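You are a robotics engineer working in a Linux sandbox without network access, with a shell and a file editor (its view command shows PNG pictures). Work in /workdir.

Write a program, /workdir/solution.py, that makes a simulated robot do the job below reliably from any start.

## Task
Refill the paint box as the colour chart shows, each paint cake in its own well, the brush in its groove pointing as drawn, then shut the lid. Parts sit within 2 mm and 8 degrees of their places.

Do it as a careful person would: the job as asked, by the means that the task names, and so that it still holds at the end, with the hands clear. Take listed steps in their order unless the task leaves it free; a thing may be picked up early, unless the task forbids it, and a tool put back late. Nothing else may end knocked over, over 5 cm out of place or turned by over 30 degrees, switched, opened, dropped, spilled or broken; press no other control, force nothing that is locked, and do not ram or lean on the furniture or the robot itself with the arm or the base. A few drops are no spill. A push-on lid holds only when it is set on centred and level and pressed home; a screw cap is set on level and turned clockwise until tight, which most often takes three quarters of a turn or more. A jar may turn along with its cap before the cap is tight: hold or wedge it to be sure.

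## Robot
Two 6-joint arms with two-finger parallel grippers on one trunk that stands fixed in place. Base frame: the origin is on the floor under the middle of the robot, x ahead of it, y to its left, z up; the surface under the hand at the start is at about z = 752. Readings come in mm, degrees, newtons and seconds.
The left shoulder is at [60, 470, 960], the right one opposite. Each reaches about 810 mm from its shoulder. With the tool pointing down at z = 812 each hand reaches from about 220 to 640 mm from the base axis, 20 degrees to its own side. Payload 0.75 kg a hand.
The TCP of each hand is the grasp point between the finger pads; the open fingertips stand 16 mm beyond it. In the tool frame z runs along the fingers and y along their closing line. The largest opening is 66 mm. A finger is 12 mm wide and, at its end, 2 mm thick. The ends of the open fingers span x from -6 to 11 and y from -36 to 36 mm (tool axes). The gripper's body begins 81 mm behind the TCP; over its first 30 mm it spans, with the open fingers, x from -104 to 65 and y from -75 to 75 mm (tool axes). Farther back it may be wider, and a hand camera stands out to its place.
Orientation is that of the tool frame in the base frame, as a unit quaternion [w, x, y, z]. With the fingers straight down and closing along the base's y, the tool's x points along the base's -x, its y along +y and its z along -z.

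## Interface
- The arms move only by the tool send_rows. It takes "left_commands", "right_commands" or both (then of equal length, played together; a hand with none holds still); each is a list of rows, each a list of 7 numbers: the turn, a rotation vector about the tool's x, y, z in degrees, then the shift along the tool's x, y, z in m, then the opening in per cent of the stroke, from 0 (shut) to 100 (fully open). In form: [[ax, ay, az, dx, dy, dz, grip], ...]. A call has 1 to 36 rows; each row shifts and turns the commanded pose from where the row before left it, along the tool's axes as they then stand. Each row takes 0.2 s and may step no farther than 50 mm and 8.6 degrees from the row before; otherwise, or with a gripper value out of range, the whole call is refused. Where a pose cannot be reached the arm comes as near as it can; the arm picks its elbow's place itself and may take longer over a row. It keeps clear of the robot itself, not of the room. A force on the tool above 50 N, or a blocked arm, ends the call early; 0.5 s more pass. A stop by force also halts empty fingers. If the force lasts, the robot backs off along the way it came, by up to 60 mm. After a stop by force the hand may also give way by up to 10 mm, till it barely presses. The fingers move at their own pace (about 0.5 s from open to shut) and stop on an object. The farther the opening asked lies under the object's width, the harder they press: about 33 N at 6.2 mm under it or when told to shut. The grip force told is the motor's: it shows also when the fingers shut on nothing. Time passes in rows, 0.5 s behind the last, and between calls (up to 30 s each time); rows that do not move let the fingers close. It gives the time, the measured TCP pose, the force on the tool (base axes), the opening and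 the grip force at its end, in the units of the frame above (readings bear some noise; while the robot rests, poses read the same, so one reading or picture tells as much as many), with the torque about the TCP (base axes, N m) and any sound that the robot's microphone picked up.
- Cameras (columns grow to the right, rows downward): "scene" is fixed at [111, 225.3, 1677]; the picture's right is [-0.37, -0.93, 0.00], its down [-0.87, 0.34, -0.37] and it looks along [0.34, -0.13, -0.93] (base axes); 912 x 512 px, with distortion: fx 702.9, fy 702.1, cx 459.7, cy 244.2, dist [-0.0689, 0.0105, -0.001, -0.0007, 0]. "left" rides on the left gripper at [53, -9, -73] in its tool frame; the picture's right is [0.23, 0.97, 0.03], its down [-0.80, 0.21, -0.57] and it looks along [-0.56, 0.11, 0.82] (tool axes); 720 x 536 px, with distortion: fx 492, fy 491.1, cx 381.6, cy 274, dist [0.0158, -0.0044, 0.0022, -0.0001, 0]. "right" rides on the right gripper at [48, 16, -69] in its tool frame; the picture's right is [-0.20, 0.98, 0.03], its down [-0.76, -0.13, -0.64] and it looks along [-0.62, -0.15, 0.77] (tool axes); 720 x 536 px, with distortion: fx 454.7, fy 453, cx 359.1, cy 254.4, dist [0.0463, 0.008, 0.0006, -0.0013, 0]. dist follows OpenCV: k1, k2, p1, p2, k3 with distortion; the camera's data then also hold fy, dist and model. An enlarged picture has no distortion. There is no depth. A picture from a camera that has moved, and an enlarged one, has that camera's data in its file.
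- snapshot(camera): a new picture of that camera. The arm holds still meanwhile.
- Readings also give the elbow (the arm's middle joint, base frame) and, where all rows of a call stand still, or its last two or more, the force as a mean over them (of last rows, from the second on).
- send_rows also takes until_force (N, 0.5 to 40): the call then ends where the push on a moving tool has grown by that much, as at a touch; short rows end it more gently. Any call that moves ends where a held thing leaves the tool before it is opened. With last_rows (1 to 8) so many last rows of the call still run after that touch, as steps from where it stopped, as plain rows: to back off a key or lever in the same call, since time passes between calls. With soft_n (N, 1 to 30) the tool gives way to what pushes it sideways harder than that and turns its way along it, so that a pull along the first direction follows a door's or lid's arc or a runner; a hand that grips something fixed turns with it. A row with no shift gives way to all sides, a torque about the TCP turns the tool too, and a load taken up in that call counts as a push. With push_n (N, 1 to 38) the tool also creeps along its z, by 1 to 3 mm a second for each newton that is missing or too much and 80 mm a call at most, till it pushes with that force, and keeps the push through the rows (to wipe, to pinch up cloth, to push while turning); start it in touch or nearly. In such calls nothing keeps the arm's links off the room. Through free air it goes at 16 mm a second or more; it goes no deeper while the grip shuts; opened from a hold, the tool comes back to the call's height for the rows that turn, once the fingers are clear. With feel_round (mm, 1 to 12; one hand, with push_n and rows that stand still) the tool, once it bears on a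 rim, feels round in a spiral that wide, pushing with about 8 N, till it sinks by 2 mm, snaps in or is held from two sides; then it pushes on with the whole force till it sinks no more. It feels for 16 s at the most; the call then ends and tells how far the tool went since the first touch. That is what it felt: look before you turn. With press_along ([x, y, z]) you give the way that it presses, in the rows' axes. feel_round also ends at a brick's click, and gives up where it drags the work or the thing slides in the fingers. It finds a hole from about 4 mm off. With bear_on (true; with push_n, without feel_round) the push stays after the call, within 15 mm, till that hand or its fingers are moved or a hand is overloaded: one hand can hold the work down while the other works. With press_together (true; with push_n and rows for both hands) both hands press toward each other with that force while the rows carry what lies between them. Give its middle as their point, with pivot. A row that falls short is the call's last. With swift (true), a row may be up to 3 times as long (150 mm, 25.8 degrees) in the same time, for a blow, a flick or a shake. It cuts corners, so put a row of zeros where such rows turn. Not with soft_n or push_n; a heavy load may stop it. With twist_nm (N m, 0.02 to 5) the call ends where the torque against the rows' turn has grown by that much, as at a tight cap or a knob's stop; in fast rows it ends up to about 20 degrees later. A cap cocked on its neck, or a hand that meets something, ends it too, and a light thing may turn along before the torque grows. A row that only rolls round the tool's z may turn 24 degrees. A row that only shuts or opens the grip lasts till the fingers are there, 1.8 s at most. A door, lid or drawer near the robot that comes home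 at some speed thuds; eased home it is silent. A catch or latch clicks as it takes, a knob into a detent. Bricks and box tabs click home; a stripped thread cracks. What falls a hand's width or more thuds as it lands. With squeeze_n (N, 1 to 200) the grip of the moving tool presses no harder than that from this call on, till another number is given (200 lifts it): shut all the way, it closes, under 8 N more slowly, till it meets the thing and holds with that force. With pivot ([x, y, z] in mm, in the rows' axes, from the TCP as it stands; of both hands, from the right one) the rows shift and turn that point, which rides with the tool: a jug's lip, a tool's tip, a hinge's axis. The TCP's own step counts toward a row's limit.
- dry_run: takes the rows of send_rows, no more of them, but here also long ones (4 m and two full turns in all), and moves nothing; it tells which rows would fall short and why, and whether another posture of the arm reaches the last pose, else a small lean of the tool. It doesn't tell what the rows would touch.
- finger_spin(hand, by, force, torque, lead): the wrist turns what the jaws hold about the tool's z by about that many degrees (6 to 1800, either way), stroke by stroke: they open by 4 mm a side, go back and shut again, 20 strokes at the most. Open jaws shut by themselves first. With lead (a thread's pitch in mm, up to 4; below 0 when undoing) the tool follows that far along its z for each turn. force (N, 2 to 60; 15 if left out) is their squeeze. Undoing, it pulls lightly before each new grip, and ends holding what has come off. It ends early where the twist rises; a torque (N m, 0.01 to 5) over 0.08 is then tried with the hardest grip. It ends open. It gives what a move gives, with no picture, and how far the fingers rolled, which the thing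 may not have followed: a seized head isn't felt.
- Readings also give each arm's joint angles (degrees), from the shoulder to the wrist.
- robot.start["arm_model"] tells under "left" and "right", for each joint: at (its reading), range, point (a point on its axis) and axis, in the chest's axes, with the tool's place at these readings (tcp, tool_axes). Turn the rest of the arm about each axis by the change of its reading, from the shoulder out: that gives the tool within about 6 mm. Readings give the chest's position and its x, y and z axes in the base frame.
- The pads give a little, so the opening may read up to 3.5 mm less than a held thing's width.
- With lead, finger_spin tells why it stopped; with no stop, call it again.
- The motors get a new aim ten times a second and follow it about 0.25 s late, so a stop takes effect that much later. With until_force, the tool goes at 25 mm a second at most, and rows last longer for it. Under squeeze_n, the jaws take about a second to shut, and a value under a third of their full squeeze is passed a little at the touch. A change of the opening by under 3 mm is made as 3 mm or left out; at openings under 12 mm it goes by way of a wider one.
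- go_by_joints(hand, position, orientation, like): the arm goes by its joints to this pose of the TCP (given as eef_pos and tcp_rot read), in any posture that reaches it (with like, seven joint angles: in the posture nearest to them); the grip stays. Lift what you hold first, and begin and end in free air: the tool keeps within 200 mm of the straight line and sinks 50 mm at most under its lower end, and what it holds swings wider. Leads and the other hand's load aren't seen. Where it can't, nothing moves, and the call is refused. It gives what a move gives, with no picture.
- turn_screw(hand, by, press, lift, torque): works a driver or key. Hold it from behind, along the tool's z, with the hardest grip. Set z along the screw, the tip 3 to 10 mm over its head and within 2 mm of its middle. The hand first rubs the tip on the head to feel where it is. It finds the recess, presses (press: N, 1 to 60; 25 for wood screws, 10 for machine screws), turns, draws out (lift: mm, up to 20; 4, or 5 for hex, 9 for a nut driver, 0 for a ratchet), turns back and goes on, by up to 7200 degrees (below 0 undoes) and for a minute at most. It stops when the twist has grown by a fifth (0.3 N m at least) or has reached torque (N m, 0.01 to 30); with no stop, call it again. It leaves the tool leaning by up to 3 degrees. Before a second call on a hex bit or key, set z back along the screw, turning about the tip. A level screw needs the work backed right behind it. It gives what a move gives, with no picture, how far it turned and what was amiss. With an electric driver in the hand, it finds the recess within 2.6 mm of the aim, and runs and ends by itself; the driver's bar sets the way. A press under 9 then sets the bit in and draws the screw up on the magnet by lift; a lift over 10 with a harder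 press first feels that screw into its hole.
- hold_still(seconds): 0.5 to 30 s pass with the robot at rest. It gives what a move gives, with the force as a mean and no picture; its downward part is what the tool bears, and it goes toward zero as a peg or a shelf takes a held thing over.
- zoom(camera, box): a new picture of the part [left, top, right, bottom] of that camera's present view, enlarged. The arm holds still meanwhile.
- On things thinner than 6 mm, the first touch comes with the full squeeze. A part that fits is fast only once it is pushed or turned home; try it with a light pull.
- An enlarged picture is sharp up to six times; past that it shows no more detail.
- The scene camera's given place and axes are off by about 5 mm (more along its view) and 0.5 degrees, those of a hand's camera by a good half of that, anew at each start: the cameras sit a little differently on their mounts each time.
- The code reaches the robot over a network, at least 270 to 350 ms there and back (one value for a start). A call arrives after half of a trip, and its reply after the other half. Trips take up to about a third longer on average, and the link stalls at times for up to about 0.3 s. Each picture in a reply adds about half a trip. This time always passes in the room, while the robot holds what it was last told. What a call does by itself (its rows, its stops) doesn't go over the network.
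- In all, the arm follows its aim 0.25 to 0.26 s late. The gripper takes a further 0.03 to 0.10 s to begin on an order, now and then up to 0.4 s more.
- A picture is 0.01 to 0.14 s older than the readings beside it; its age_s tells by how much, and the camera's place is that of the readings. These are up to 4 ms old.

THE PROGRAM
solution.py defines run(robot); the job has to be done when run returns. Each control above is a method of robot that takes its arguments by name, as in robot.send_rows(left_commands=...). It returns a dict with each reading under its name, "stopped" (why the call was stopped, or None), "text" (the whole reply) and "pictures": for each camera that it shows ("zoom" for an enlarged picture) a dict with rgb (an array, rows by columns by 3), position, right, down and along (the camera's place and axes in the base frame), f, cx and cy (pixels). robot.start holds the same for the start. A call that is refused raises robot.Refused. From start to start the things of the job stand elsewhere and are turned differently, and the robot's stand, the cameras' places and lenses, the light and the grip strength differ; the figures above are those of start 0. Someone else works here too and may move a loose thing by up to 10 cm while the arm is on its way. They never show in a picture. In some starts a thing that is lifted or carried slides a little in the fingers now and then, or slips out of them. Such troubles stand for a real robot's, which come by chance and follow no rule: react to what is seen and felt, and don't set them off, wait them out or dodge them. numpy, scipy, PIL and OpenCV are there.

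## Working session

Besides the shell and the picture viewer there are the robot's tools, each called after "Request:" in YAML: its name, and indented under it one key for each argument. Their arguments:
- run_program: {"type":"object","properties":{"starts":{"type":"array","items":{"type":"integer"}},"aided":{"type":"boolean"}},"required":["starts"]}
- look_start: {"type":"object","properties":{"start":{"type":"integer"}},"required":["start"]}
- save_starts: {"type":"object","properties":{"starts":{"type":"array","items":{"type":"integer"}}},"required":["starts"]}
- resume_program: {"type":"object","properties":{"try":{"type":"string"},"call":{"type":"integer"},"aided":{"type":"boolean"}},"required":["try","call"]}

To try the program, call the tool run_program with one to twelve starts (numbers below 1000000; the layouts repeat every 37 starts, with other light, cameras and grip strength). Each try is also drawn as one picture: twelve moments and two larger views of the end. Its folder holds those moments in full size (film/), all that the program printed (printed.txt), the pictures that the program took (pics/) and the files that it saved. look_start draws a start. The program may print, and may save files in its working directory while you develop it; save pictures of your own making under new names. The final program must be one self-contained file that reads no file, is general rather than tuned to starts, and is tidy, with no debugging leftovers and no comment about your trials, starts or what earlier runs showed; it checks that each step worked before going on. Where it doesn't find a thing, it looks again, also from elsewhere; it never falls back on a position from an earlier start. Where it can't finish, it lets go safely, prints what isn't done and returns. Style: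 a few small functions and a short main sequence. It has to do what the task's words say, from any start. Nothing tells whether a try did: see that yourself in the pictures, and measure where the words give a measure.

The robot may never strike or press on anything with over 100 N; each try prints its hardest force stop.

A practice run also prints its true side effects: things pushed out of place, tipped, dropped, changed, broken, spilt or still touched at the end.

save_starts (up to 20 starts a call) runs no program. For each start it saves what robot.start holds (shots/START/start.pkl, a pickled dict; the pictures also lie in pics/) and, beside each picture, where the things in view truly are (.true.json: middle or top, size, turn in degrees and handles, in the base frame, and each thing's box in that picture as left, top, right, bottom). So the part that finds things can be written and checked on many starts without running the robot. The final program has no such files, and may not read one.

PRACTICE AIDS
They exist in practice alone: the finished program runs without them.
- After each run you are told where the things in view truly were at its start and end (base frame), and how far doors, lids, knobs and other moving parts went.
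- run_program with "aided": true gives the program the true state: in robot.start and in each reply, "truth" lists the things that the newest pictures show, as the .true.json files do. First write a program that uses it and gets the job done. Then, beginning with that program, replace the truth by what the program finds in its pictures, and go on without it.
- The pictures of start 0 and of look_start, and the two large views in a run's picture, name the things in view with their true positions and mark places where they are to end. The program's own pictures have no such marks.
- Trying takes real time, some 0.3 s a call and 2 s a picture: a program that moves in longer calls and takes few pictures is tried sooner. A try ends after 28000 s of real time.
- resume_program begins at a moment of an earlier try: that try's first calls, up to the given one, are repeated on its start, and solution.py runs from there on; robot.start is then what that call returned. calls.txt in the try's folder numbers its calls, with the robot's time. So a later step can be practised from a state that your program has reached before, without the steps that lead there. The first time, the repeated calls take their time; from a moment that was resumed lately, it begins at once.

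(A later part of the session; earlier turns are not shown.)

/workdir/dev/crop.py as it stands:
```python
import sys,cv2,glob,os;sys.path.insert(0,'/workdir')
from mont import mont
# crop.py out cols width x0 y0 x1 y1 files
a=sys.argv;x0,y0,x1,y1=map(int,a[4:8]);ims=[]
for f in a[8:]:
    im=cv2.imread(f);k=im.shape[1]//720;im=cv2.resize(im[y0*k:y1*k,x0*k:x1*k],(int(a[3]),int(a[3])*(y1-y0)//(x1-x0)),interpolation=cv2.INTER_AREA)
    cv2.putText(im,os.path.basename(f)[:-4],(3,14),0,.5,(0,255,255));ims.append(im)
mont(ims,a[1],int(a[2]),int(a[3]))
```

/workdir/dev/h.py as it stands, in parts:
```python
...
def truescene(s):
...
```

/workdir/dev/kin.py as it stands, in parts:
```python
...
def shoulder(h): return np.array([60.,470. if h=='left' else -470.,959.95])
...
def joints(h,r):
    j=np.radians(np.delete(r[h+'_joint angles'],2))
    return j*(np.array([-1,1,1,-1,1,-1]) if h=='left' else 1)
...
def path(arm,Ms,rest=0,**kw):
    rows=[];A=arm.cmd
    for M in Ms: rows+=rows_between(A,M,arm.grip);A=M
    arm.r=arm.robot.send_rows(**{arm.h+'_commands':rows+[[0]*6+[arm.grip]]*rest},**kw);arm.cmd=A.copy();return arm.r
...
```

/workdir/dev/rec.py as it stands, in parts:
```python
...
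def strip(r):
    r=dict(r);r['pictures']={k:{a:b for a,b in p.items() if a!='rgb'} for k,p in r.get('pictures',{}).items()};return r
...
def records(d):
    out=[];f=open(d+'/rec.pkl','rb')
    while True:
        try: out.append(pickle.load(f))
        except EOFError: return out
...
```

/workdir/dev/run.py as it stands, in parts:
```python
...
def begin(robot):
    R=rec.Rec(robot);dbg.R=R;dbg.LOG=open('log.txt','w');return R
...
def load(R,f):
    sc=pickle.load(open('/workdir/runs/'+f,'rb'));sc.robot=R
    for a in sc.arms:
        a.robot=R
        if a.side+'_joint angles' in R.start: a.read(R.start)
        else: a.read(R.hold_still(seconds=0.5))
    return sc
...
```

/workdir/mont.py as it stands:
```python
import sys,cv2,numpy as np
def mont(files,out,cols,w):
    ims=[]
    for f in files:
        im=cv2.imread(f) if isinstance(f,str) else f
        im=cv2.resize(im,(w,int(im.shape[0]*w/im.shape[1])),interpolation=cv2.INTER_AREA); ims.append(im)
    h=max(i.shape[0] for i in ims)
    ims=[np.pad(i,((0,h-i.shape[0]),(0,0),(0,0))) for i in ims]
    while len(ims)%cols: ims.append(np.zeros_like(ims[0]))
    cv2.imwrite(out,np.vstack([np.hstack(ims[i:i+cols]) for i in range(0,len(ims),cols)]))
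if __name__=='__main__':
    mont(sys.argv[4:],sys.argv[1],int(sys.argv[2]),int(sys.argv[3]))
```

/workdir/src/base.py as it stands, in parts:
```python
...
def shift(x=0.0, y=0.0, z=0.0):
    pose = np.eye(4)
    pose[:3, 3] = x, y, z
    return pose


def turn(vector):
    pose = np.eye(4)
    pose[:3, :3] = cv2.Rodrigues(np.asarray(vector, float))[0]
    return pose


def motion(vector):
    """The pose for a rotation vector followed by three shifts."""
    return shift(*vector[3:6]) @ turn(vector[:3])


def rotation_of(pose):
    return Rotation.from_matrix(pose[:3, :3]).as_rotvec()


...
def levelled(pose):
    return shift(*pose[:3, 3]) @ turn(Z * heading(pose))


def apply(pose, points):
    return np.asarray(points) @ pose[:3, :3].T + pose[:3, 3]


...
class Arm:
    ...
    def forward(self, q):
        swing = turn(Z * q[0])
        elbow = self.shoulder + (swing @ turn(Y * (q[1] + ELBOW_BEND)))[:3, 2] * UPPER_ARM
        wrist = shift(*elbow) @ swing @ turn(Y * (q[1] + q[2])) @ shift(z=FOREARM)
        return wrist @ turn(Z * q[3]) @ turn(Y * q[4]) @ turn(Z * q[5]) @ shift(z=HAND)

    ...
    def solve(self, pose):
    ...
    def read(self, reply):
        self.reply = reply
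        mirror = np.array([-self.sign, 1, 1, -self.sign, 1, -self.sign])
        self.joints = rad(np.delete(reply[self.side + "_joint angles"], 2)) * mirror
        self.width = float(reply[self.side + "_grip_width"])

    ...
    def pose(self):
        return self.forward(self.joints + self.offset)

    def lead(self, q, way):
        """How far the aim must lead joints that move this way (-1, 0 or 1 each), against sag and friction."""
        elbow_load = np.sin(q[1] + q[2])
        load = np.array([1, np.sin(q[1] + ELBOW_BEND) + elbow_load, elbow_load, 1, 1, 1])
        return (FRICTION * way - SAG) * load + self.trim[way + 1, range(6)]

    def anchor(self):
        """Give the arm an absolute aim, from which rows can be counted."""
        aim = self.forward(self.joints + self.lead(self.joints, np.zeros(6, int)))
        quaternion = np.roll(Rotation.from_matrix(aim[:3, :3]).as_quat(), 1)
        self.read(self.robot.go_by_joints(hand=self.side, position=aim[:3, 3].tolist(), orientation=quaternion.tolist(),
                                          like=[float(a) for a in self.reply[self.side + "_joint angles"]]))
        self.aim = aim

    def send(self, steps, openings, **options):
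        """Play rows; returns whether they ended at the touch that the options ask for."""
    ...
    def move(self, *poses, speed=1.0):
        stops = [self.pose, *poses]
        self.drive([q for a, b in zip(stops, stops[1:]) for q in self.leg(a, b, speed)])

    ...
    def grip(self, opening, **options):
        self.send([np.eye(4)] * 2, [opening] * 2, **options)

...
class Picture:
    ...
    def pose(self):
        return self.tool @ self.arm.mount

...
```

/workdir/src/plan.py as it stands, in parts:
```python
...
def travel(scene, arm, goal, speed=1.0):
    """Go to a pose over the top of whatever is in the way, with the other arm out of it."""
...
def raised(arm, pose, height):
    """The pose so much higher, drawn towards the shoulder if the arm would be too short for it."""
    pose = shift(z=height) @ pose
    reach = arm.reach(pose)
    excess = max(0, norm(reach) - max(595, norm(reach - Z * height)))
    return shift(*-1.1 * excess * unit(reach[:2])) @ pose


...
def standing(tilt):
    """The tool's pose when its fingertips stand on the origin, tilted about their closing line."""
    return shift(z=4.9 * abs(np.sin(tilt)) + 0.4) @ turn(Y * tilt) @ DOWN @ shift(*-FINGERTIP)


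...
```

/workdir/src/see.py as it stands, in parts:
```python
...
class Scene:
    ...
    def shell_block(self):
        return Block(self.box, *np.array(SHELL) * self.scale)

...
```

View /workdir/v/a1.png

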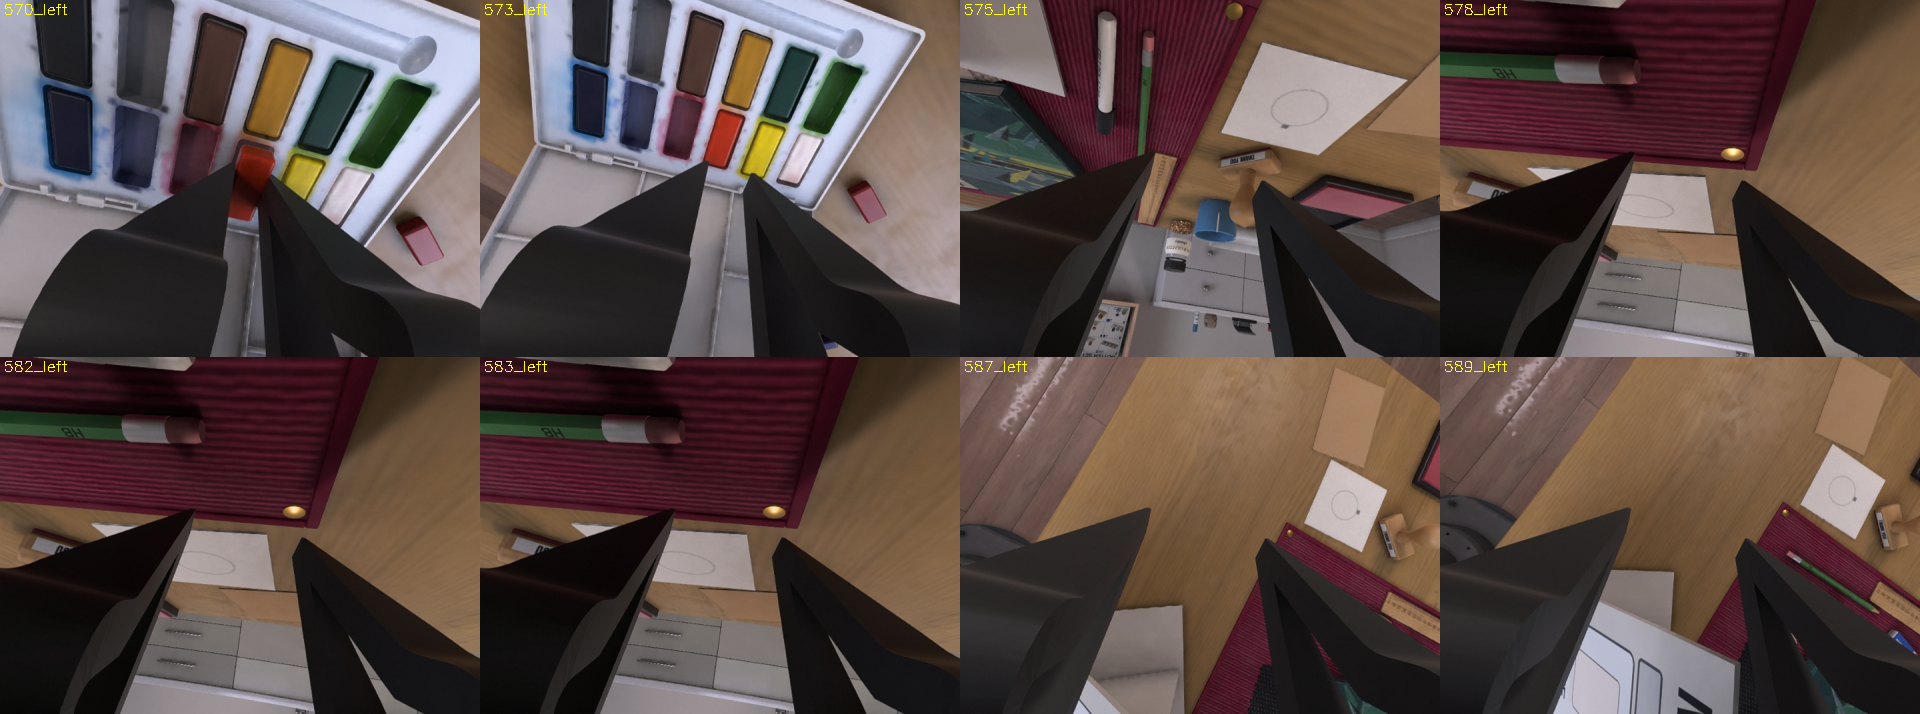

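```bash
cd /workdir; grep -E "candidate|found" runs/021_start8/log.txt | head -29 | cut -c1-100; awk '$1>=586 && $1<=651' runs/021_start0/log.txt | grep -E "felt|shut|miss|box" | cut -c1-100; grep -B1 -A3 "^107" runs/021_start7/log.txt | cut -c1-120
```

```text
45 candidate [503.08 285.30 745.68] 0.59 0.56
45 found the brush [503.08 285.30 745.68] 0.00
47 candidate [328.35 11.09 748.26] 0.64 1.18
47 candidate [325.09 -47.33 747.22] 0.71 0.90
51 candidate [336.13 -106.31 747.83] 0.81 1.27
53 candidate [452.23 -75.99 746.73] 0.79 1.15
55 candidate [391.71 -166.23 746.88] 0.80 0.67
55 candidate [403.78 -104.64 747.94] 0.93 1.08
57 candidate [450.95 56.83 746.19] 0.72 0.71
57 candidate [481.83 -144.84 747.09] 0.70 1.00
57 candidate [436.30 -152.48 747.32] 0.62 0.86
57 candidate [485.97 -40.75 747.36] 0.64 0.49
59 candidate [418.94 -261.18 747.02] 0.22 0.03
62 candidate [636.77 450.55 746.68] 0.52 0.14
62 candidate [363.55 -6.36 747.82] 0.95 0.37
62 found paint cake 2 [328.35 11.09 748.26] 0.13
62 found paint cake 5 [325.09 -47.33 747.22] 0.04
62 found paint cake 1 [336.13 -106.31 747.83] 0.01
62 found paint cake 6 [452.23 -75.99 746.73] 0.01
62 found paint cake 7 [391.71 -166.23 746.88] 0.03
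62 found paint cake 8 [403.78 -104.64 747.94] 0.03
62 found paint cake 4 [450.95 56.83 746.19] 0.03
62 found paint cake 12 [481.83 -144.84 747.09] 0.00
62 found paint cake 3 [436.30 -152.48 747.32] 0.14
62 found paint cake 9 [485.97 -40.75 747.36] 0.05
62 found paint cake 11 [636.77 450.55 746.68] 0.11
62 found paint cake 10 [363.55 -6.36 747.82] 0.00
63 SAVED found
76 candidate [450.99 57.26 746.66] 0.60 0.59
587   felt True 4.46 1.51 [-5.17 2.99 2.29 0.61 0.84 -0.19]
589   shut 11.10 11.42 [-0.00 -4.01 0.56]
594   box [-0.32 -0.20 -0.62 0.17 -0.16 -0.06] 0.52 0.01 0.02
594   miss [0.70 -0.58 110.35 -0.29 0.37 0.24]
596   box [0.07 0.05 1.11 -0.11 0.29 0.07] 0.47 0.01 0.02
596   miss [0.64 0.03 8.06 0.23 -0.33 -0.20]
604   box [-0.05 -0.11 -0.29 -0.09 -0.03 -0.00] 0.46 0.00 0.02
604   miss [-0.39 0.86 1.59 0.16 0.06 -0.22]
612   box [0.18 0.10 -0.09 -0.00 -0.03 -0.02] 0.45 0.01 0.03
612   miss [0.88 0.83 1.54 0.10 -0.12 0.11]
620   box [-0.04 0.07 0.01 -0.05 -0.02 -0.03] 0.46 0.00 0.02
620   miss [0.69 0.50 1.30 0.18 0.02 -0.04]
628   box [-0.19 1.25 0.06 0.08 0.07 -0.04] 0.44 0.00 0.03
628   miss [-0.23 -2.45 -0.91 -0.36 0.19 -0.08]
630   box [0.30 1.20 -0.04 -0.04 -0.01 -0.03] 0.43 0.00 0.03
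630   miss [0.01 -1.26 -0.99 0.10 0.17 -0.04]
633   box [0.46 0.87 0.08 0.03 -0.01 -0.03] 0.44 0.00 0.03
633   miss [-0.22 -0.92 -0.88 -0.06 0.25 -0.19]
641   box [-0.82 0.76 -0.01 0.02 0.02 -0.35] 0.43 0.00 0.03
641   miss [0.16 -1.14 -0.91 -0.10 0.23 0.46]
649   box [0.38 0.91 -0.08 -0.02 -0.03 -0.27] 0.44 0.00 0.03
649   miss [0.13 -1.47 -0.03 0.01 0.18 -0.01]
105   held [-1.00 0.01 -0.04 -0.01 -0.15 0.84] 0.22 0.23 11.80
107   box [-0.14 -0.19 -0.61 -0.00 -0.19 -0.24] 0.17 0.02 0.04
107   BOX SEARCH [-0.18 -0.16 -0.71 -0.06 -0.48 -0.32] 0.17 0.02 0.04
107 TROUBLE paint cake 5 the paint box has moved
```

```bash
cd /workdir; cat > t31.py <<'E'
import sys;sys.path[:0]=['dev']
from h import *
im=np.full((520,1100,3),255,np.uint8)
px=lambda p:(int(550+p[0]),int(120-p[1]))
for s in range(37):
    try: sc=truescene(s)
    except KeyError: continue
    g=inv(levelled(sc.chart))
    for p in sc.parts:
        if p.pose is not None: cv2.circle(im,px(apply(g,p.pose[:3,3])),2 if isinstance(p,Cake) else 4,(255,0,0) if isinstance(p,Cake) else (0,0,255),-1)
    c=apply(g,sc.shell_block().corners);cv2.polylines(im,[cv2.convexHull(np.array([px(q) for q in c]))],True,(0,160,0))
cv2.line(im,px((-214,-78)),px((214,-78)),(0,0,0),2);cv2.line(im,px((-540,-10)),px((540,-10)),(150,150,150),1)
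for x in range(-500,501,100): cv2.putText(im,str(x),px((x-15,100)),0,.4,(0,0,0))
for y in range(-350,101,50): cv2.putText(im,str(y),px((-545,y-4)),0,.4,(0,0,0))
cv2.imwrite('v/a2.png',im)
E
OMP_NUM_THREADS=1 python t31.py
```

```text
(no output)
```

View /workdir/v/a2.png

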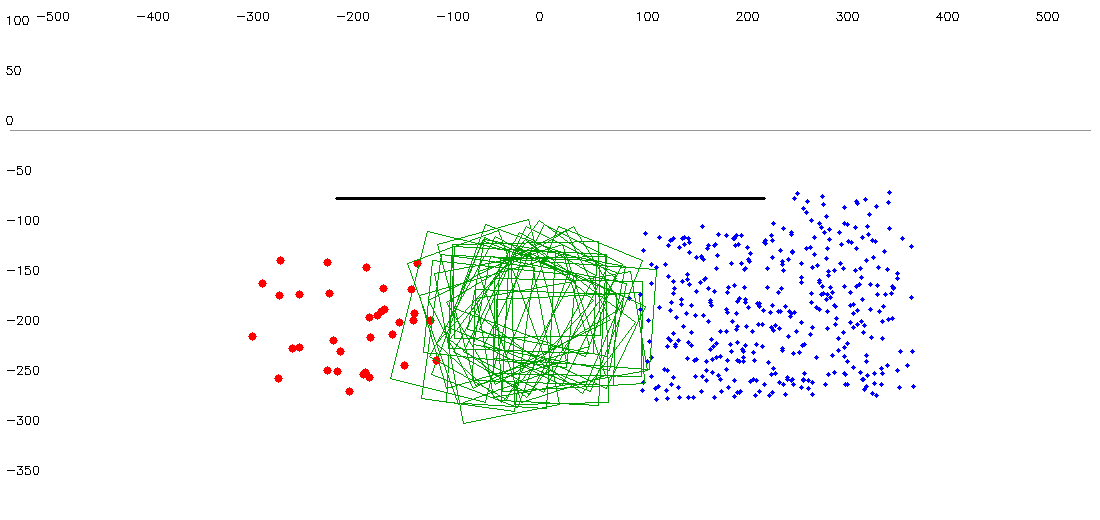

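```bash
cd /workdir; cat > solution.py <<'E'
import sys;sys.path[:0]=['/workdir/src','/workdir/dev']
from run import *
def run(robot):
    R=begin(robot);sc=load(R,'021_start0/scene_found.pkl');rng=np.random.default_rng(0);D=[]
    def log(tag): D.append((tag,arm.side,arm.joints.copy(),arm.solve(arm.aim) if arm.aim is not None else None,rec.strip(arm.reply)))
    for side,xy,tilt in ((0,(400,290),0),(0,(365,0),0),(1,(350,-150),0)):
        arm=sc.arms[side];arm.opening=25
        d=np.array(xy)-arm.shoulder[:2]
        pose=shift(*xy,sc.table+40)@turn(Z*np.arctan2(d[1],d[0]))@standing(rad(-abs(tilt)))
        travel(sc,arm,raised(arm,pose,20))
        arm.move(pose,speed=.5);log('moved')
        def aim(q,n=1):
            new=arm.forward(q);arm.send([inv(arm.aim)@new]+[np.eye(4)]*(n-1),[25]*n);arm.aim=new
        if arm.aim is None: arm.anchor()
        q0=arm.joints+arm.lead(arm.joints,np.zeros(6,int));p0=np.array(arm.reply[arm.side+'_eef_pos'])
        out=[]
        for i in range(14):
            aim(q0,1 if i<8 else 5);log('neutral');out.append(norm(arm.reply[arm.side+'_eef_pos']-p0))
        print(np.array(out))
        for i in range(3): arm.read(R.hold_still(seconds=.5));log('still')
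        for i in range(30):
            aim(q0+rng.uniform(-1,1,6)*FRICTION*(.7 if i<15 else 1.8),2);log('rand')
E
```

```text
(no output)
```

Request:
resume_program:
  try: "021_start0"
  call: 69
  aided: false

```text
start 0: the program ran to its end; ended at 378 s after 150 calls; force stops 0; side effects: none; picture: runs/023_start0/film.png
truly, at the start (base frame, mm): watercolour paint box middle [426.0, 161.0, 760.0], turned 90.0 degrees; light green paint cake middle [401.0, -178.0, 755.0], turned 24.0 degrees; white paint cake middle [497.0, -190.0, 755.0], turned 103.0 degrees; dark green paint cake middle [459.0, 47.0, 755.0], turned 137.0 degrees; yellow paint cake middle [505.0, -104.0, 755.0], turned -171.0 degrees; ochre paint cake middle [440.0, -68.0, 755.0], turned -35.0 degrees; scarlet paint cake middle [468.0, -31.0, 755.0], turned -170.0 degrees; light brown paint cake middle [560.0, -160.0, 755.0], turned -20.0 degrees; crimson paint cake middle [469.0, -147.0, 755.0], turned -115.0 degrees; dark brown paint cake middle [397.0, 37.0, 755.0], turned 93.0 degrees; bright blue paint cake middle [425.0, -25.0, 755.0], turned 43.0 degrees; black paint cake middle [394.0, -83.0, 755.0], turned 33.0 degrees; dark blue paint cake middle [560.0, -97.0, 755.0], turned 78.0 degrees; pocket paintbrush middle [435.0, 306.0, 754.0], turned 12.0 degrees; paint box lid middle [499.0, 161.0, 805.0], turned to 122.0 degrees (shut 0.0, open 122.0); colour chart middle [643.0, 163.0, 887.0], turned -88.0 degrees
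truly, at the end (base frame, mm): watercolour paint box middle [426.0, 161.0, 760.0], turned 90.0 degrees; light green paint cake middle [377.0, -248.0, 755.0], turned 27.0 degrees; white paint cake middle [497.0, -190.0, 755.0], turned 103.0 degrees; dark green paint cake middle [459.0, 47.0, 755.0], turned 137.0 degrees; yellow paint cake middle [505.0, -104.0, 755.0], turned -171.0 degrees; ochre paint cake middle [440.0, -68.0, 755.0], turned -35.0 degrees; scarlet paint cake middle [468.0, -31.0, 755.0], turned -170.0 degrees; light brown paint cake middle [560.0, -160.0, 755.0], turned -20.0 degrees; dark brown paint cake middle [397.0, 37.0, 755.0], turned 93.0 degrees; bright blue paint cake middle [425.0, -25.0, 755.0], turned 43.0 degrees; black paint cake middle [394.0, -83.0, 755.0], turned 33.0 degrees; dark blue paint cake middle [560.0, -97.0, 755.0], turned 78.0 degrees; pocket paintbrush middle [435.0, 306.0, 754.0], turned 12.0 degrees; paint box lid middle [499.0, 161.0, 805.0], turned to 122.0 degrees (shut 0.0, open 122.0); sponge middle [740.0, -269.0, 769.0]; colour chart middle [643.0, 163.0, 887.0], turned -88.0 degrees
truly, parts that move: paint box lid turns from 0 (shut) to 122 (open) degrees: 122 at the start, 122 to 122 on the way, 122 at the end
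[0.92 1.02 1.02 1.02 1.02 1.02 1.02 1.02 1.02 1.02 1.02 1.02 1.02 1.02]
[0.10 0.10 0.10 0.10 0.10 0.10 0.10 0.10 0.10 0.10 0.10 0.10 0.10 0.10]
[0.32 0.32 0.32 0.32 0.32 0.32 0.32 0.32 0.32 0.32 0.32 0.32 0.32 0.32]
```

```bash
cd /workdir; cat > t32.py <<'E'
import sys;sys.path[:0]=['dev']
from h import *
R=rec.records('runs/023_start0')
class Rb: start=pickle.load(open('/workdir/shots/0/start.pkl','rb'))
arms={s:Arm(Rb,s) for s in('left','right')}
def torques(arm,r):
    q=arm.joints;T=arm.forward(q);w=np.r_[r[arm.side+'_ft_force'],r[arm.side+'_torque']]
    out=[]
    for j in range(6):
        T2=arm.forward(q+np.eye(6)[j]*1e-4);out.append(np.r_[(T2-T)[:3,3]/1000,rotation_of(T2@inv(T))]@w/1e-4)
    return np.array(out)
aim={}
D=[]
for i,(n,k,r) in enumerate(R):
    if n=='go_by_joints':
        side=k['hand'];T=np.eye(4);T[:3,:3]=Rotation.from_quat(np.roll(k['orientation'],-1)).as_matrix();T[:3,3]=k['position'];aim[side]=T
    elif n=='send_rows':
        side='left' if 'left_commands' in k else 'right'
        for row in k[side+'_commands']:
            if side in aim: aim[side]=aim[side]@motion(np.r_[rad(row[:3]),np.array(row[3:6])*1000])
    elif n=='start':
        sc=pickle.load(open('runs/021_start0/scene_found.pkl','rb'));aim={a.side:a.aim for a in sc.arms if a.aim is not None};continue
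    a=arms[side];a.read(r)
    T=np.eye(4);T[:3,:3]=Rotation.from_quat(np.roll(r[side+'_tcp_rot'],-1)).as_matrix();T[:3,3]=r[side+'_eef_pos']
    e=np.degrees(a.solve(aim[side])-a.joints-a.lead(a.joints,np.zeros(6,int)))
    D.append((i,side,e,torques(a,r),np.degrees(a.joints)))
    if i<36: print(i,n[:4],len(k.get(side+'_commands',[])),np.degrees(a.joints)[:3],e[[0,1,2,4]],torques(a,r)[[0,1,2,4]],'%.1f'%r['clock'])
print(R[3][2]['text'][:900]); print([k for k in R[3][2]])
E
OMP_NUM_THREADS=1 python t32.py
```

```text
1 send 34 [ -0.80 -22.80 120.40] [ 0.07 -0.34  0.44  0.24] [ 0.27 -0.36 -2.01 -1.06] 173.0
2 send 13 [-27.20  20.40 110.30] [-0.31  0.37 -0.42  0.19] [0.01 0.16 1.98 1.27] 176.5
3 send 4 [-27.20  22.90 110.90] [0.03 0.39 0.39 0.06] [-0.11 -0.55 -0.61 -0.13] 178.1
4 send 1 [-27.20  22.90 110.90] [ 0.00 -0.00 -0.00  0.30] [-0.55 -0.31 -1.31 -0.64] 179.1
5 send 1 [-27.20  22.90 110.90] [ 0.00 -0.00 -0.00  0.30] [-0.02 -0.09 -1.42 -0.80] 180.1
6 send 1 [-27.20  22.90 110.90] [ 0.00 -0.00 -0.00  0.30] [-0.23 -0.31 -1.48 -0.74] 181.2
7 send 1 [-27.20  22.90 110.90] [ 0.00 -0.00 -0.00  0.30] [-0.11 -0.11 -1.37 -0.73] 182.2
8 send 1 [-27.20  22.90 110.90] [ 0.00 -0.00 -0.00  0.30] [-0.37  0.06 -0.95 -0.55] 183.3
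9 send 1 [-27.20  22.90 110.90] [ 0.00 -0.00 -0.00  0.30] [ 0.13 -0.07 -1.29 -0.72] 184.3
10 send 1 [-27.20  22.90 110.90] [ 0.00 -0.00 -0.00  0.30] [-0.22 -0.24 -1.34 -0.69] 185.3
11 send 1 [-27.20  22.90 110.90] [ 0.00 -0.00 -0.00  0.30] [-0.05 -0.10 -1.37 -0.79] 186.4
12 send 5 [-27.20  22.90 110.90] [ 0.00 -0.00 -0.00  0.30] [-0.17 -0.32 -1.36 -0.68] 188.2
13 send 5 [-27.20  22.90 110.90] [ 0.00 -0.00 -0.00  0.30] [ 0.10 -0.09 -1.34 -0.75] 190.1
14 send 5 [-27.20  22.90 110.90] [ 0.00 -0.00 -0.00  0.30] [-0.33  0.02 -1.09 -0.65] 191.9
15 send 5 [-27.20  22.90 110.90] [ 0.00 -0.00 -0.00  0.30] [ 0.05 -0.26 -1.43 -0.72] 193.7
16 send 5 [-27.20  22.90 110.90] [ 0.00 -0.00 -0.00  0.30] [ 0.14 -0.01 -0.96 -0.54] 195.6
17 send 5 [-27.20  22.90 110.90] [ 0.00 -0.00 -0.00  0.30] [ 0.07 -0.31 -1.24 -0.59] 197.5
18 hold 0 [-27.20  22.90 110.90] [ 0.00 -0.00 -0.00  0.30] [-0.27 -0.29 -1.21 -0.60] 198.8
19 hold 0 [-27.20  22.90 110.90] [ 0.00 -0.00 -0.00  0.30] [ 0.01 -0.01 -0.91 -0.49] 200.1
20 hold 0 [-27.20  22.90 110.90] [ 0.00 -0.00 -0.00  0.30] [-0.19  0.09 -1.19 -0.75] 201.4
21 send 2 [-27.20  22.90 110.90] [ 0.06 -0.15 -0.32  0.22] [0.09 0.45 0.31 0.03] 202.6
22 send 2 [-27.20  22.90 110.90] [0.05 0.15 0.03 0.32] [-0.02 -0.18 -0.34 -0.21] 203.8
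23 send 2 [-27.00  22.90 110.90] [-0.03 -0.31  0.16  0.03] [-0.22  0.01 -0.55 -0.41] 205.1
24 send 2 [-27.00  22.90 110.90] [-0.29 -0.05 -0.33  0.11] [-0.17  0.39 -0.07 -0.12] 206.3
25 send 2 [-27.00  22.90 111.10] [-0.15 -0.08  0.15  0.31] [-0.30 -0.14 -1.71 -0.95] 207.5
26 send 2 [-27.00  22.90 111.10] [-0.11 -0.07 -0.46  0.00] [0.05 0.86 1.42 0.49] 208.8
27 send 2 [-27.00  22.90 111.10] [-0.21  0.25  0.10  0.01] [-0.13 -0.63 -0.71 -0.29] 210.0
28 send 2 [-27.00  22.90 111.10] [-0.16 -0.11 -0.28 -0.22] [0.15 0.63 0.51 0.04] 211.3
29 send 2 [-27.00  22.90 111.20] [-0.39  0.22 -0.10  0.43] [ 0.39 -0.14 -0.51 -0.31] 212.5
30 send 2 [-27.00  22.90 111.20] [-0.28 -0.23 -0.34  0.08] [ 0.33  1.01  0.33 -0.11] 213.7
31 send 2 [-27.00  22.90 111.00] [-0.24 -0.20 -0.39 -0.01] [0.37 1.32 1.63 0.49] 215.0
32 send 2 [-27.00  22.90 111.00] [-0.34  0.29 -0.20  0.21] [ 0.39 -0.21 -0.29 -0.04] 216.2
33 send 2 [-27.00  22.90 111.00] [-0.23  0.30 -0.10  0.41] [-0.05  0.13 -0.18 -0.11] 217.4
34 send 2 [-27.00  22.90 111.00] [ 0.01 -0.03  0.08  0.40] [ 0.15 -0.62 -1.14 -0.50] 218.7
35 send 2 [-27.00  22.90 111.00] [-0.24  0.15  0.05  0.37] [ 0.15  0.11 -0.55 -0.40] 219.9
clock: 178.1
left_eef_pos: [401.6, 294.6, 805.8]
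left_tcp_rot: [-0.01, 0.256, 0.967, 0.004]
left_ft_force: [0.7, -1.0, 1.2]
left_torque: [0.0, 0.09, 0.11]
left_grip_width: 24.8
left_finger_force: 0.1
left_joint angles: [27.2, 22.9, 0.0, 110.9, -0.2, 47.5, -2.3]
left_elbow: [213.1, 391.0, 1213.0]
right_eef_pos: [303.9, -462.7, 1020.9]
right_tcp_rot: [0.02, 0.008, 0.999, 0.027]
right_ft_force: [4.8, 0.5, 3.3]
right_torque: [-0.06, -0.01, 0.04]
right_grip_width: 65.9
right_finger_force: 0.1
right_joint angles: [-0.8, -22.8, 0.0, 120.4, 3.1, 80.2, -0.4]
right_elbow: [-0.9, -469.0, 1260.0]
left joints allow a turn about the tool's z of: [170.0, -170.0]
chest position: [0.0, -0.0, 959.9]
chest axes: [[1.0, 0.0, 0.0], [0.0, 1.0, 0.0], [0.0, 0.0, 1.0]]
['stopped', 'text', 'clock', 'left_eef_pos', 'left_tcp_rot', 'left_ft_force', 'left_torque', 'left_grip_width', 'left_finger_force', 'left_joint angles', 'left_elbow', 'right_eef_pos', 'right_tcp_rot', 'right_ft_force', 'right_torque', 'right_grip_width', 'right_finger_force', 'right_joint angles', 'right_elbow', "left joints allow a turn about the tool's z of", 'chest position', 'chest axes', 'pictures']
```

```bash
cd /workdir; cat > solution.py <<'E'
import sys;sys.path[:0]=['/workdir/src','/workdir/dev']
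from run import *
def run(robot):
    R=begin(robot);sc=load(R,'021_start0/scene_found.pkl');rng=np.random.default_rng(0)
    for side,xy,tilt in ((0,(400,290),0),(0,(365,0),0),(1,(350,-150),0)):
        arm=sc.arms[side];arm.opening=25
        d=np.array(xy)-arm.shoulder[:2]
        pose=shift(*xy,sc.table+40)@turn(Z*np.arctan2(d[1],d[0]))@standing(rad(-abs(tilt)))
        travel(sc,arm,raised(arm,pose,20))
        def aim(q,n=1):
            new=arm.forward(q);arm.send([inv(arm.aim)@new]+[np.eye(4)]*(n-1),[arm.opening]*n);arm.aim=new
        P=lambda:np.array(arm.reply[arm.side+'_eef_pos'])
        for rep in range(6):
            arm.move(raised(arm,pose,10),pose,speed=.5)
            if arm.aim is None: arm.anchor()
            ps=[P()]
            if rep<4: aim(arm.joints+arm.lead(arm.joints,np.zeros(6,int)));ps.append(P())
            for i in range(7):
                arm.grip(25 if rep==5 else (18,25)[i%2]);ps.append(P())
            print(rep,norm(np.diff(ps,axis=0),axis=1),ps[-1]-ps[0])
E
```

```text
(no output)
```

Request:
resume_program:
  try: "021_start0"
  call: 69
  aided: false

```text
start 0: the program ran to its end; ended at 417 s after 161 calls; force stops 0; side effects: none; picture: runs/024_start0/film.png
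truly, at the start (base frame, mm): watercolour paint box middle [426.0, 161.0, 760.0], turned 90.0 degrees; light green paint cake middle [401.0, -178.0, 755.0], turned 24.0 degrees; white paint cake middle [497.0, -190.0, 755.0], turned 103.0 degrees; dark green paint cake middle [459.0, 47.0, 755.0], turned 137.0 degrees; yellow paint cake middle [505.0, -104.0, 755.0], turned -171.0 degrees; ochre paint cake middle [440.0, -68.0, 755.0], turned -35.0 degrees; scarlet paint cake middle [468.0, -31.0, 755.0], turned -170.0 degrees; light brown paint cake middle [560.0, -160.0, 755.0], turned -20.0 degrees; crimson paint cake middle [469.0, -147.0, 755.0], turned -115.0 degrees; dark brown paint cake middle [397.0, 37.0, 755.0], turned 93.0 degrees; bright blue paint cake middle [425.0, -25.0, 755.0], turned 43.0 degrees; black paint cake middle [394.0, -83.0, 755.0], turned 33.0 degrees; dark blue paint cake middle [560.0, -97.0, 755.0], turned 78.0 degrees; pocket paintbrush middle [435.0, 306.0, 754.0], turned 12.0 degrees; paint box lid middle [499.0, 161.0, 805.0], turned to 122.0 degrees (shut 0.0, open 122.0); colour chart middle [643.0, 163.0, 887.0], turned -88.0 degrees
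truly, at the end (base frame, mm): watercolour paint box middle [426.0, 161.0, 760.0], turned 90.0 degrees; light green paint cake middle [401.0, -178.0, 755.0], turned 24.0 degrees; white paint cake middle [497.0, -190.0, 755.0], turned 103.0 degrees; dark green paint cake middle [459.0, 47.0, 755.0], turned 137.0 degrees; yellow paint cake middle [505.0, -104.0, 755.0], turned -171.0 degrees; ochre paint cake middle [440.0, -68.0, 755.0], turned -35.0 degrees; scarlet paint cake middle [468.0, -31.0, 755.0], turned -170.0 degrees; light brown paint cake middle [560.0, -160.0, 755.0], turned -20.0 degrees; dark brown paint cake middle [376.0, -34.0, 755.0], turned 86.0 degrees; bright blue paint cake middle [425.0, -25.0, 755.0], turned 43.0 degrees; black paint cake middle [394.0, -83.0, 755.0], turned 33.0 degrees; dark blue paint cake middle [560.0, -97.0, 755.0], turned 78.0 degrees; pocket paintbrush middle [435.0, 306.0, 754.0], turned 12.0 degrees; paint box lid middle [499.0, 161.0, 805.0], turned to 122.0 degrees (shut 0.0, open 122.0); sponge middle [740.0, -269.0, 769.0]; colour chart middle [643.0, 163.0, 887.0], turned -88.0 degrees
truly, parts that move: paint box lid turns from 0 (shut) to 122 (open) degrees: 122 at the start, 122 to 122 on the way, 122 at the end
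0 [1.87 0.30 0.22 0.50 0.36 0.81 1.01 0.36] [ 1.50  1.50 -0.20]
1 [0.30 0.41 0.50 0.62 0.52 0.64 0.71 0.54] [0.60 0.60 0.00]
2 [0.32 0.50 0.28 0.42 0.78 0.28 0.97 0.71] [-0.50  0.60 -0.50]
3 [0.73 0.00 0.73 0.97 0.97 1.37 0.71 0.70] [ 0.70  0.10 -0.30]
4 [0.30 0.82 0.00 0.00 0.00 0.00 0.00] [-0.30  0.30 -1.00]
5 [0.40 0.00 0.00 0.00 0.00 0.00 0.00] [ 0.00  0.00 -0.40]
0 [0.37 0.14 0.22 0.14 0.14 0.85 1.77 0.28] [ 0.90  0.00 -0.60]
1 [3.59 0.10 0.00 0.00 0.00 0.00 0.00 0.00] [-0.70  0.90 -3.50]
2 [0.50 0.14 0.00 0.00 0.00 0.00 0.00 0.00] [-0.10  0.10 -0.50]
3 [1.81 0.10 0.10 0.00 0.00 0.00 0.00 0.00] [ 0.10  0.00 -1.90]
4 [0.00 2.41 3.09 0.86 0.45 0.37 0.55] [-1.90  1.80 -5.40]
5 [2.19 0.00 0.00 0.00 0.00 0.00 0.00] [ 0.10  0.60 -2.10]
0 [0.75 1.08 0.00 0.14 0.00 0.14 0.10 0.10] [ 0.20 -0.20 -0.40]
1 [0.99 0.00 0.24 0.37 0.95 0.42 0.51 0.36] [ 1.00  0.20 -0.50]
2 [1.03 0.14 0.97 0.57 1.10 1.35 1.31 0.28] [-0.40  0.00 -0.20]
3 [0.60 0.00 1.39 0.22 1.71 1.14 0.57 1.09] [ 0.30  1.40 -0.20]
4 [0.24 0.83 0.67 0.73 0.81 0.95 0.81] [-0.70 -1.80 -1.50]
5 [0.51 0.00 0.00 0.00 0.10 0.00 0.00] [-0.30  0.10 -0.50]
```

```bash
cd /workdir; sed -i 's/023_start0/024_start0/; s/if i<36: .*/if 54<i<108: print(i,n[:4],len(k.get(side+"_commands",[])),np.array(r[side+"_eef_pos"]),e[[0,1,2,3,4]],np.array(r[side+"_ft_force"]),r[side+"_grip_width"],"%.1f"%r["clock"])/; $d' t32.py; OMP_NUM_THREADS=1 python t32.py
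```

```text
55 send 15 [368.60   4.60 824.20] [-0.22  0.77 -0.96 -0.07  0.64] [ 0.60 -0.20  1.40] 24.8 256.2
56 send 7 [370.10   6.10 805.70] [ 0.25  0.76  0.44  0.02 -0.17] [ 0.70 -1.80  1.60] 24.8 258.4
57 send 1 [370.20   5.90 805.40] [ 0.00 -0.10 -0.00  0.00  0.10] [ 0.70 -0.80 -0.80] 24.8 259.5
58 send 2 [370.10   6.00 805.40] [ 0.00 -0.10 -0.00  0.00  0.10] [-0.30  0.80 -0.70] 17.8 260.7
59 send 2 [370.00   6.20 805.40] [ 0.00 -0.10 -0.00  0.00 -0.00] [-0.50  0.80 -1.00] 24.8 262.4
60 send 2 [369.90   6.30 805.40] [ 0.00 -0.10 -0.00  0.00 -0.00] [-0.70  0.30 -0.30] 17.8 263.8
61 send 2 [369.80   6.40 805.40] [ 0.00 -0.10 -0.00  0.00 -0.10] [-0.20  1.00 -0.70] 24.8 265.3
62 send 2 [369.20   7.00 805.40] [ 0.00 -0.10 -0.00  0.00 -0.30] [-4.20  6.50 -1.40] 17.8 266.5
63 send 2 [370.80   6.30 805.10] [ 0.00 -0.10 -0.00 -0.20  0.20] [ 3.50 -5.30 -0.50] 24.8 268.0
64 send 2 [371.00   6.10 805.10] [ 0.00 -0.10 -0.00 -0.20  0.20] [ 5.10 -6.80 -1.20] 17.8 269.2
65 send 8 [370.00   6.70 804.50] [ 0.01  0.85 -0.16 -0.26  0.31] [ 0.10 -0.70  2.20] 17.8 271.6
66 send 1 [369.30   7.60 801.10] [ 0.00 -0.00 -0.70  0.00  0.70] [ 4.20 -7.30 -0.70] 17.8 272.7
67 send 2 [369.30   7.60 801.00] [ 0.00 -0.00 -0.70  0.00  0.70] [ 3.50 -4.40 -0.50] 17.8 273.9
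68 send 2 [369.30   7.60 801.00] [ 0.00 -0.00 -0.70  0.00  0.70] [ 3.00 -4.60 -0.50] 24.8 275.4
69 send 2 [369.30   7.60 801.00] [ 0.00 -0.00 -0.70  0.00  0.70] [ 2.90 -4.90 -1.90] 17.8 276.6
70 send 2 [369.30   7.60 801.00] [ 0.00 -0.00 -0.70  0.00  0.70] [ 4.00 -4.20 -1.50] 24.8 278.0
71 send 2 [369.30   7.60 801.00] [ 0.00 -0.00 -0.70  0.00  0.70] [ 3.40 -4.50 -1.30] 17.8 279.4
72 send 2 [369.30   7.60 801.00] [ 0.00 -0.00 -0.70  0.00  0.70] [ 2.60 -4.50 -0.60] 24.8 280.9
73 send 2 [369.30   7.60 801.00] [ 0.00 -0.00 -0.70  0.00  0.70] [ 2.90 -5.60 -0.60] 17.8 282.4
74 send 8 [369.10   7.10 802.70] [ 0.01  0.66 -0.10 -0.07  0.24] [ 1.20 -1.90  1.10] 17.8 284.8
75 send 1 [369.10   7.10 802.20] [ 0.00 -0.00 -0.10  0.00  0.10] [ 0.00  0.10 -0.20] 17.8 285.8
76 send 2 [369.00   7.20 802.20] [ 0.00 -0.00 -0.10  0.00  0.10] [ 0.10 -0.30 -0.10] 17.8 287.1
77 send 2 [369.00   7.20 802.20] [ 0.00 -0.00 -0.10  0.00  0.10] [-1.20  0.80 -0.10] 24.8 288.3
78 send 2 [369.00   7.20 802.20] [ 0.00 -0.00 -0.10  0.00  0.10] [-0.70  1.20 -0.20] 17.8 289.7
79 send 2 [369.00   7.20 802.20] [ 0.00 -0.00 -0.10  0.00  0.10] [-1.20  1.00 -0.70] 24.8 291.2
80 send 2 [369.00   7.20 802.20] [ 0.00 -0.00 -0.10  0.00  0.10] [-1.90  1.10 -1.20] 17.8 292.8
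81 send 2 [369.00   7.20 802.20] [ 0.00 -0.00 -0.10  0.00  0.10] [-1.70  1.80 -0.80] 24.8 294.2
82 send 2 [369.00   7.20 802.20] [ 0.00 -0.00 -0.10  0.00  0.10] [-0.60  0.50 -0.10] 17.8 295.7
83 send 8 [369.60   7.30 805.10] [ 0.01  0.93 -0.33 -0.09  0.37] [ 1.30 -0.30  1.80] 17.8 298.1
84 send 1 [369.70   7.40 803.30] [ 0.00 -0.00 -0.30  0.00  0.30] [ 5.00 -6.60 -1.30] 17.8 299.2
85 send 2 [369.70   7.40 803.20] [ 0.00 -0.00 -0.30  0.00  0.40] [ 3.80 -6.60 -0.50] 17.8 300.4
86 send 2 [369.70   7.30 803.20] [ 0.00 -0.00 -0.30  0.00  0.30] [-0.10  0.10 -1.20] 24.8 301.9
87 send 2 [369.70   7.30 803.20] [ 0.00 -0.00 -0.30  0.00  0.30] [ 0.30 -0.30 -0.60] 17.8 303.1
88 send 2 [369.70   7.30 803.20] [ 0.00 -0.00 -0.30  0.00  0.30] [ 0.70 -0.50 -0.60] 24.8 304.5
89 send 2 [369.70   7.30 803.20] [ 0.00 -0.00 -0.30  0.00  0.30] [ 0.00 -0.80 -1.80] 17.8 305.8
90 send 2 [369.70   7.30 803.20] [ 0.00 -0.00 -0.30  0.00  0.30] [ 0.50 -0.90 -1.00] 24.8 307.0
91 send 2 [369.70   7.30 803.20] [ 0.00 -0.00 -0.30  0.00  0.30] [ 0.40 -0.10 -0.80] 17.8 308.7
92 send 8 [369.60   6.50 806.20] [ 0.01  0.95  0.03 -0.26  0.01] [0.40 0.70 2.80] 17.8 311.1
93 send 2 [369.60   6.50 806.20] [ 0.01  0.95  0.03 -0.26  0.01] [-0.30 -0.20  2.40] 17.8 312.4
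94 send 2 [369.20   7.10 803.90] [ 0.01  0.65  0.03 -0.26 -0.09] [-3.40  3.20  1.70] 24.8 313.6
95 send 2 [368.60   7.50 800.90] [ 0.01  0.65 -0.57 -0.06  0.61] [ 3.30 -3.90  1.20] 17.8 315.0
96 send 2 [368.30   8.30 800.80] [ 0.01  0.65 -0.57 -0.16  0.41] [-3.10  2.80 -0.50] 24.8 316.5
97 send 2 [367.90   8.10 800.80] [ 0.01  0.65 -0.57 -0.06  0.41] [-1.20 -0.10  0.40] 17.8 317.7
98 send 2 [367.80   7.80 801.00] [ 0.01  0.65 -0.57  0.04  0.41] [-0.80  2.50  1.00] 24.8 319.1
99 send 2 [367.70   8.30 800.80] [ 0.01  0.65 -0.57 -0.06  0.31] [-1.10 -0.40  1.50] 17.8 320.6
100 send 8 [369.50   7.10 804.90] [ 0.01  1.07 -0.50 -0.11  0.40] [ 1.00 -1.70  2.70] 17.8 323.0
101 send 2 [369.60   7.70 802.80] [ 0.01  1.06 -0.90 -0.11  0.90] [ 1.80 -2.10  0.70] 24.8 324.3
102 send 2 [369.60   7.70 802.80] [ 0.01  1.06 -0.90 -0.11  0.90] [ 1.50 -2.00  1.30] 24.8 325.5
103 send 2 [369.60   7.70 802.80] [ 0.01  1.06 -0.90 -0.11  0.90] [ 2.50 -3.50  2.00] 24.8 326.8
104 send 2 [369.60   7.70 802.80] [ 0.01  1.06 -0.90 -0.11  0.90] [ 2.10 -2.80  1.40] 24.8 328.0
105 send 2 [369.60   7.70 802.80] [ 0.01  1.06 -0.90 -0.11  0.90] [ 1.90 -3.20  1.00] 24.8 329.2
106 send 2 [369.60   7.70 802.80] [ 0.01  1.06 -0.90 -0.11  0.90] [ 1.90 -2.90  1.30] 24.8 330.4
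107 send 2 [369.60   7.70 802.80] [ 0.01  1.06 -0.90 -0.11  0.90] [ 1.90 -3.50  1.10] 24.8 331.7
```

```bash
cd /workdir; d=runs/021_start5/dbg; e=runs/021_start0/dbg; python dev/crop.py v/a1.png 4 480 160 0 600 440 $d/0674* $d/0678* $d/0698* $d/0701* $e/0726* $e/0730* $e/0751* $e/0754*; python dev/crop.py v/a2.png 3 640 0 0 720 400 $(ls $d/*check* | head -3) $(ls $e/*check* | head -3)
```

```text
(no output)
```

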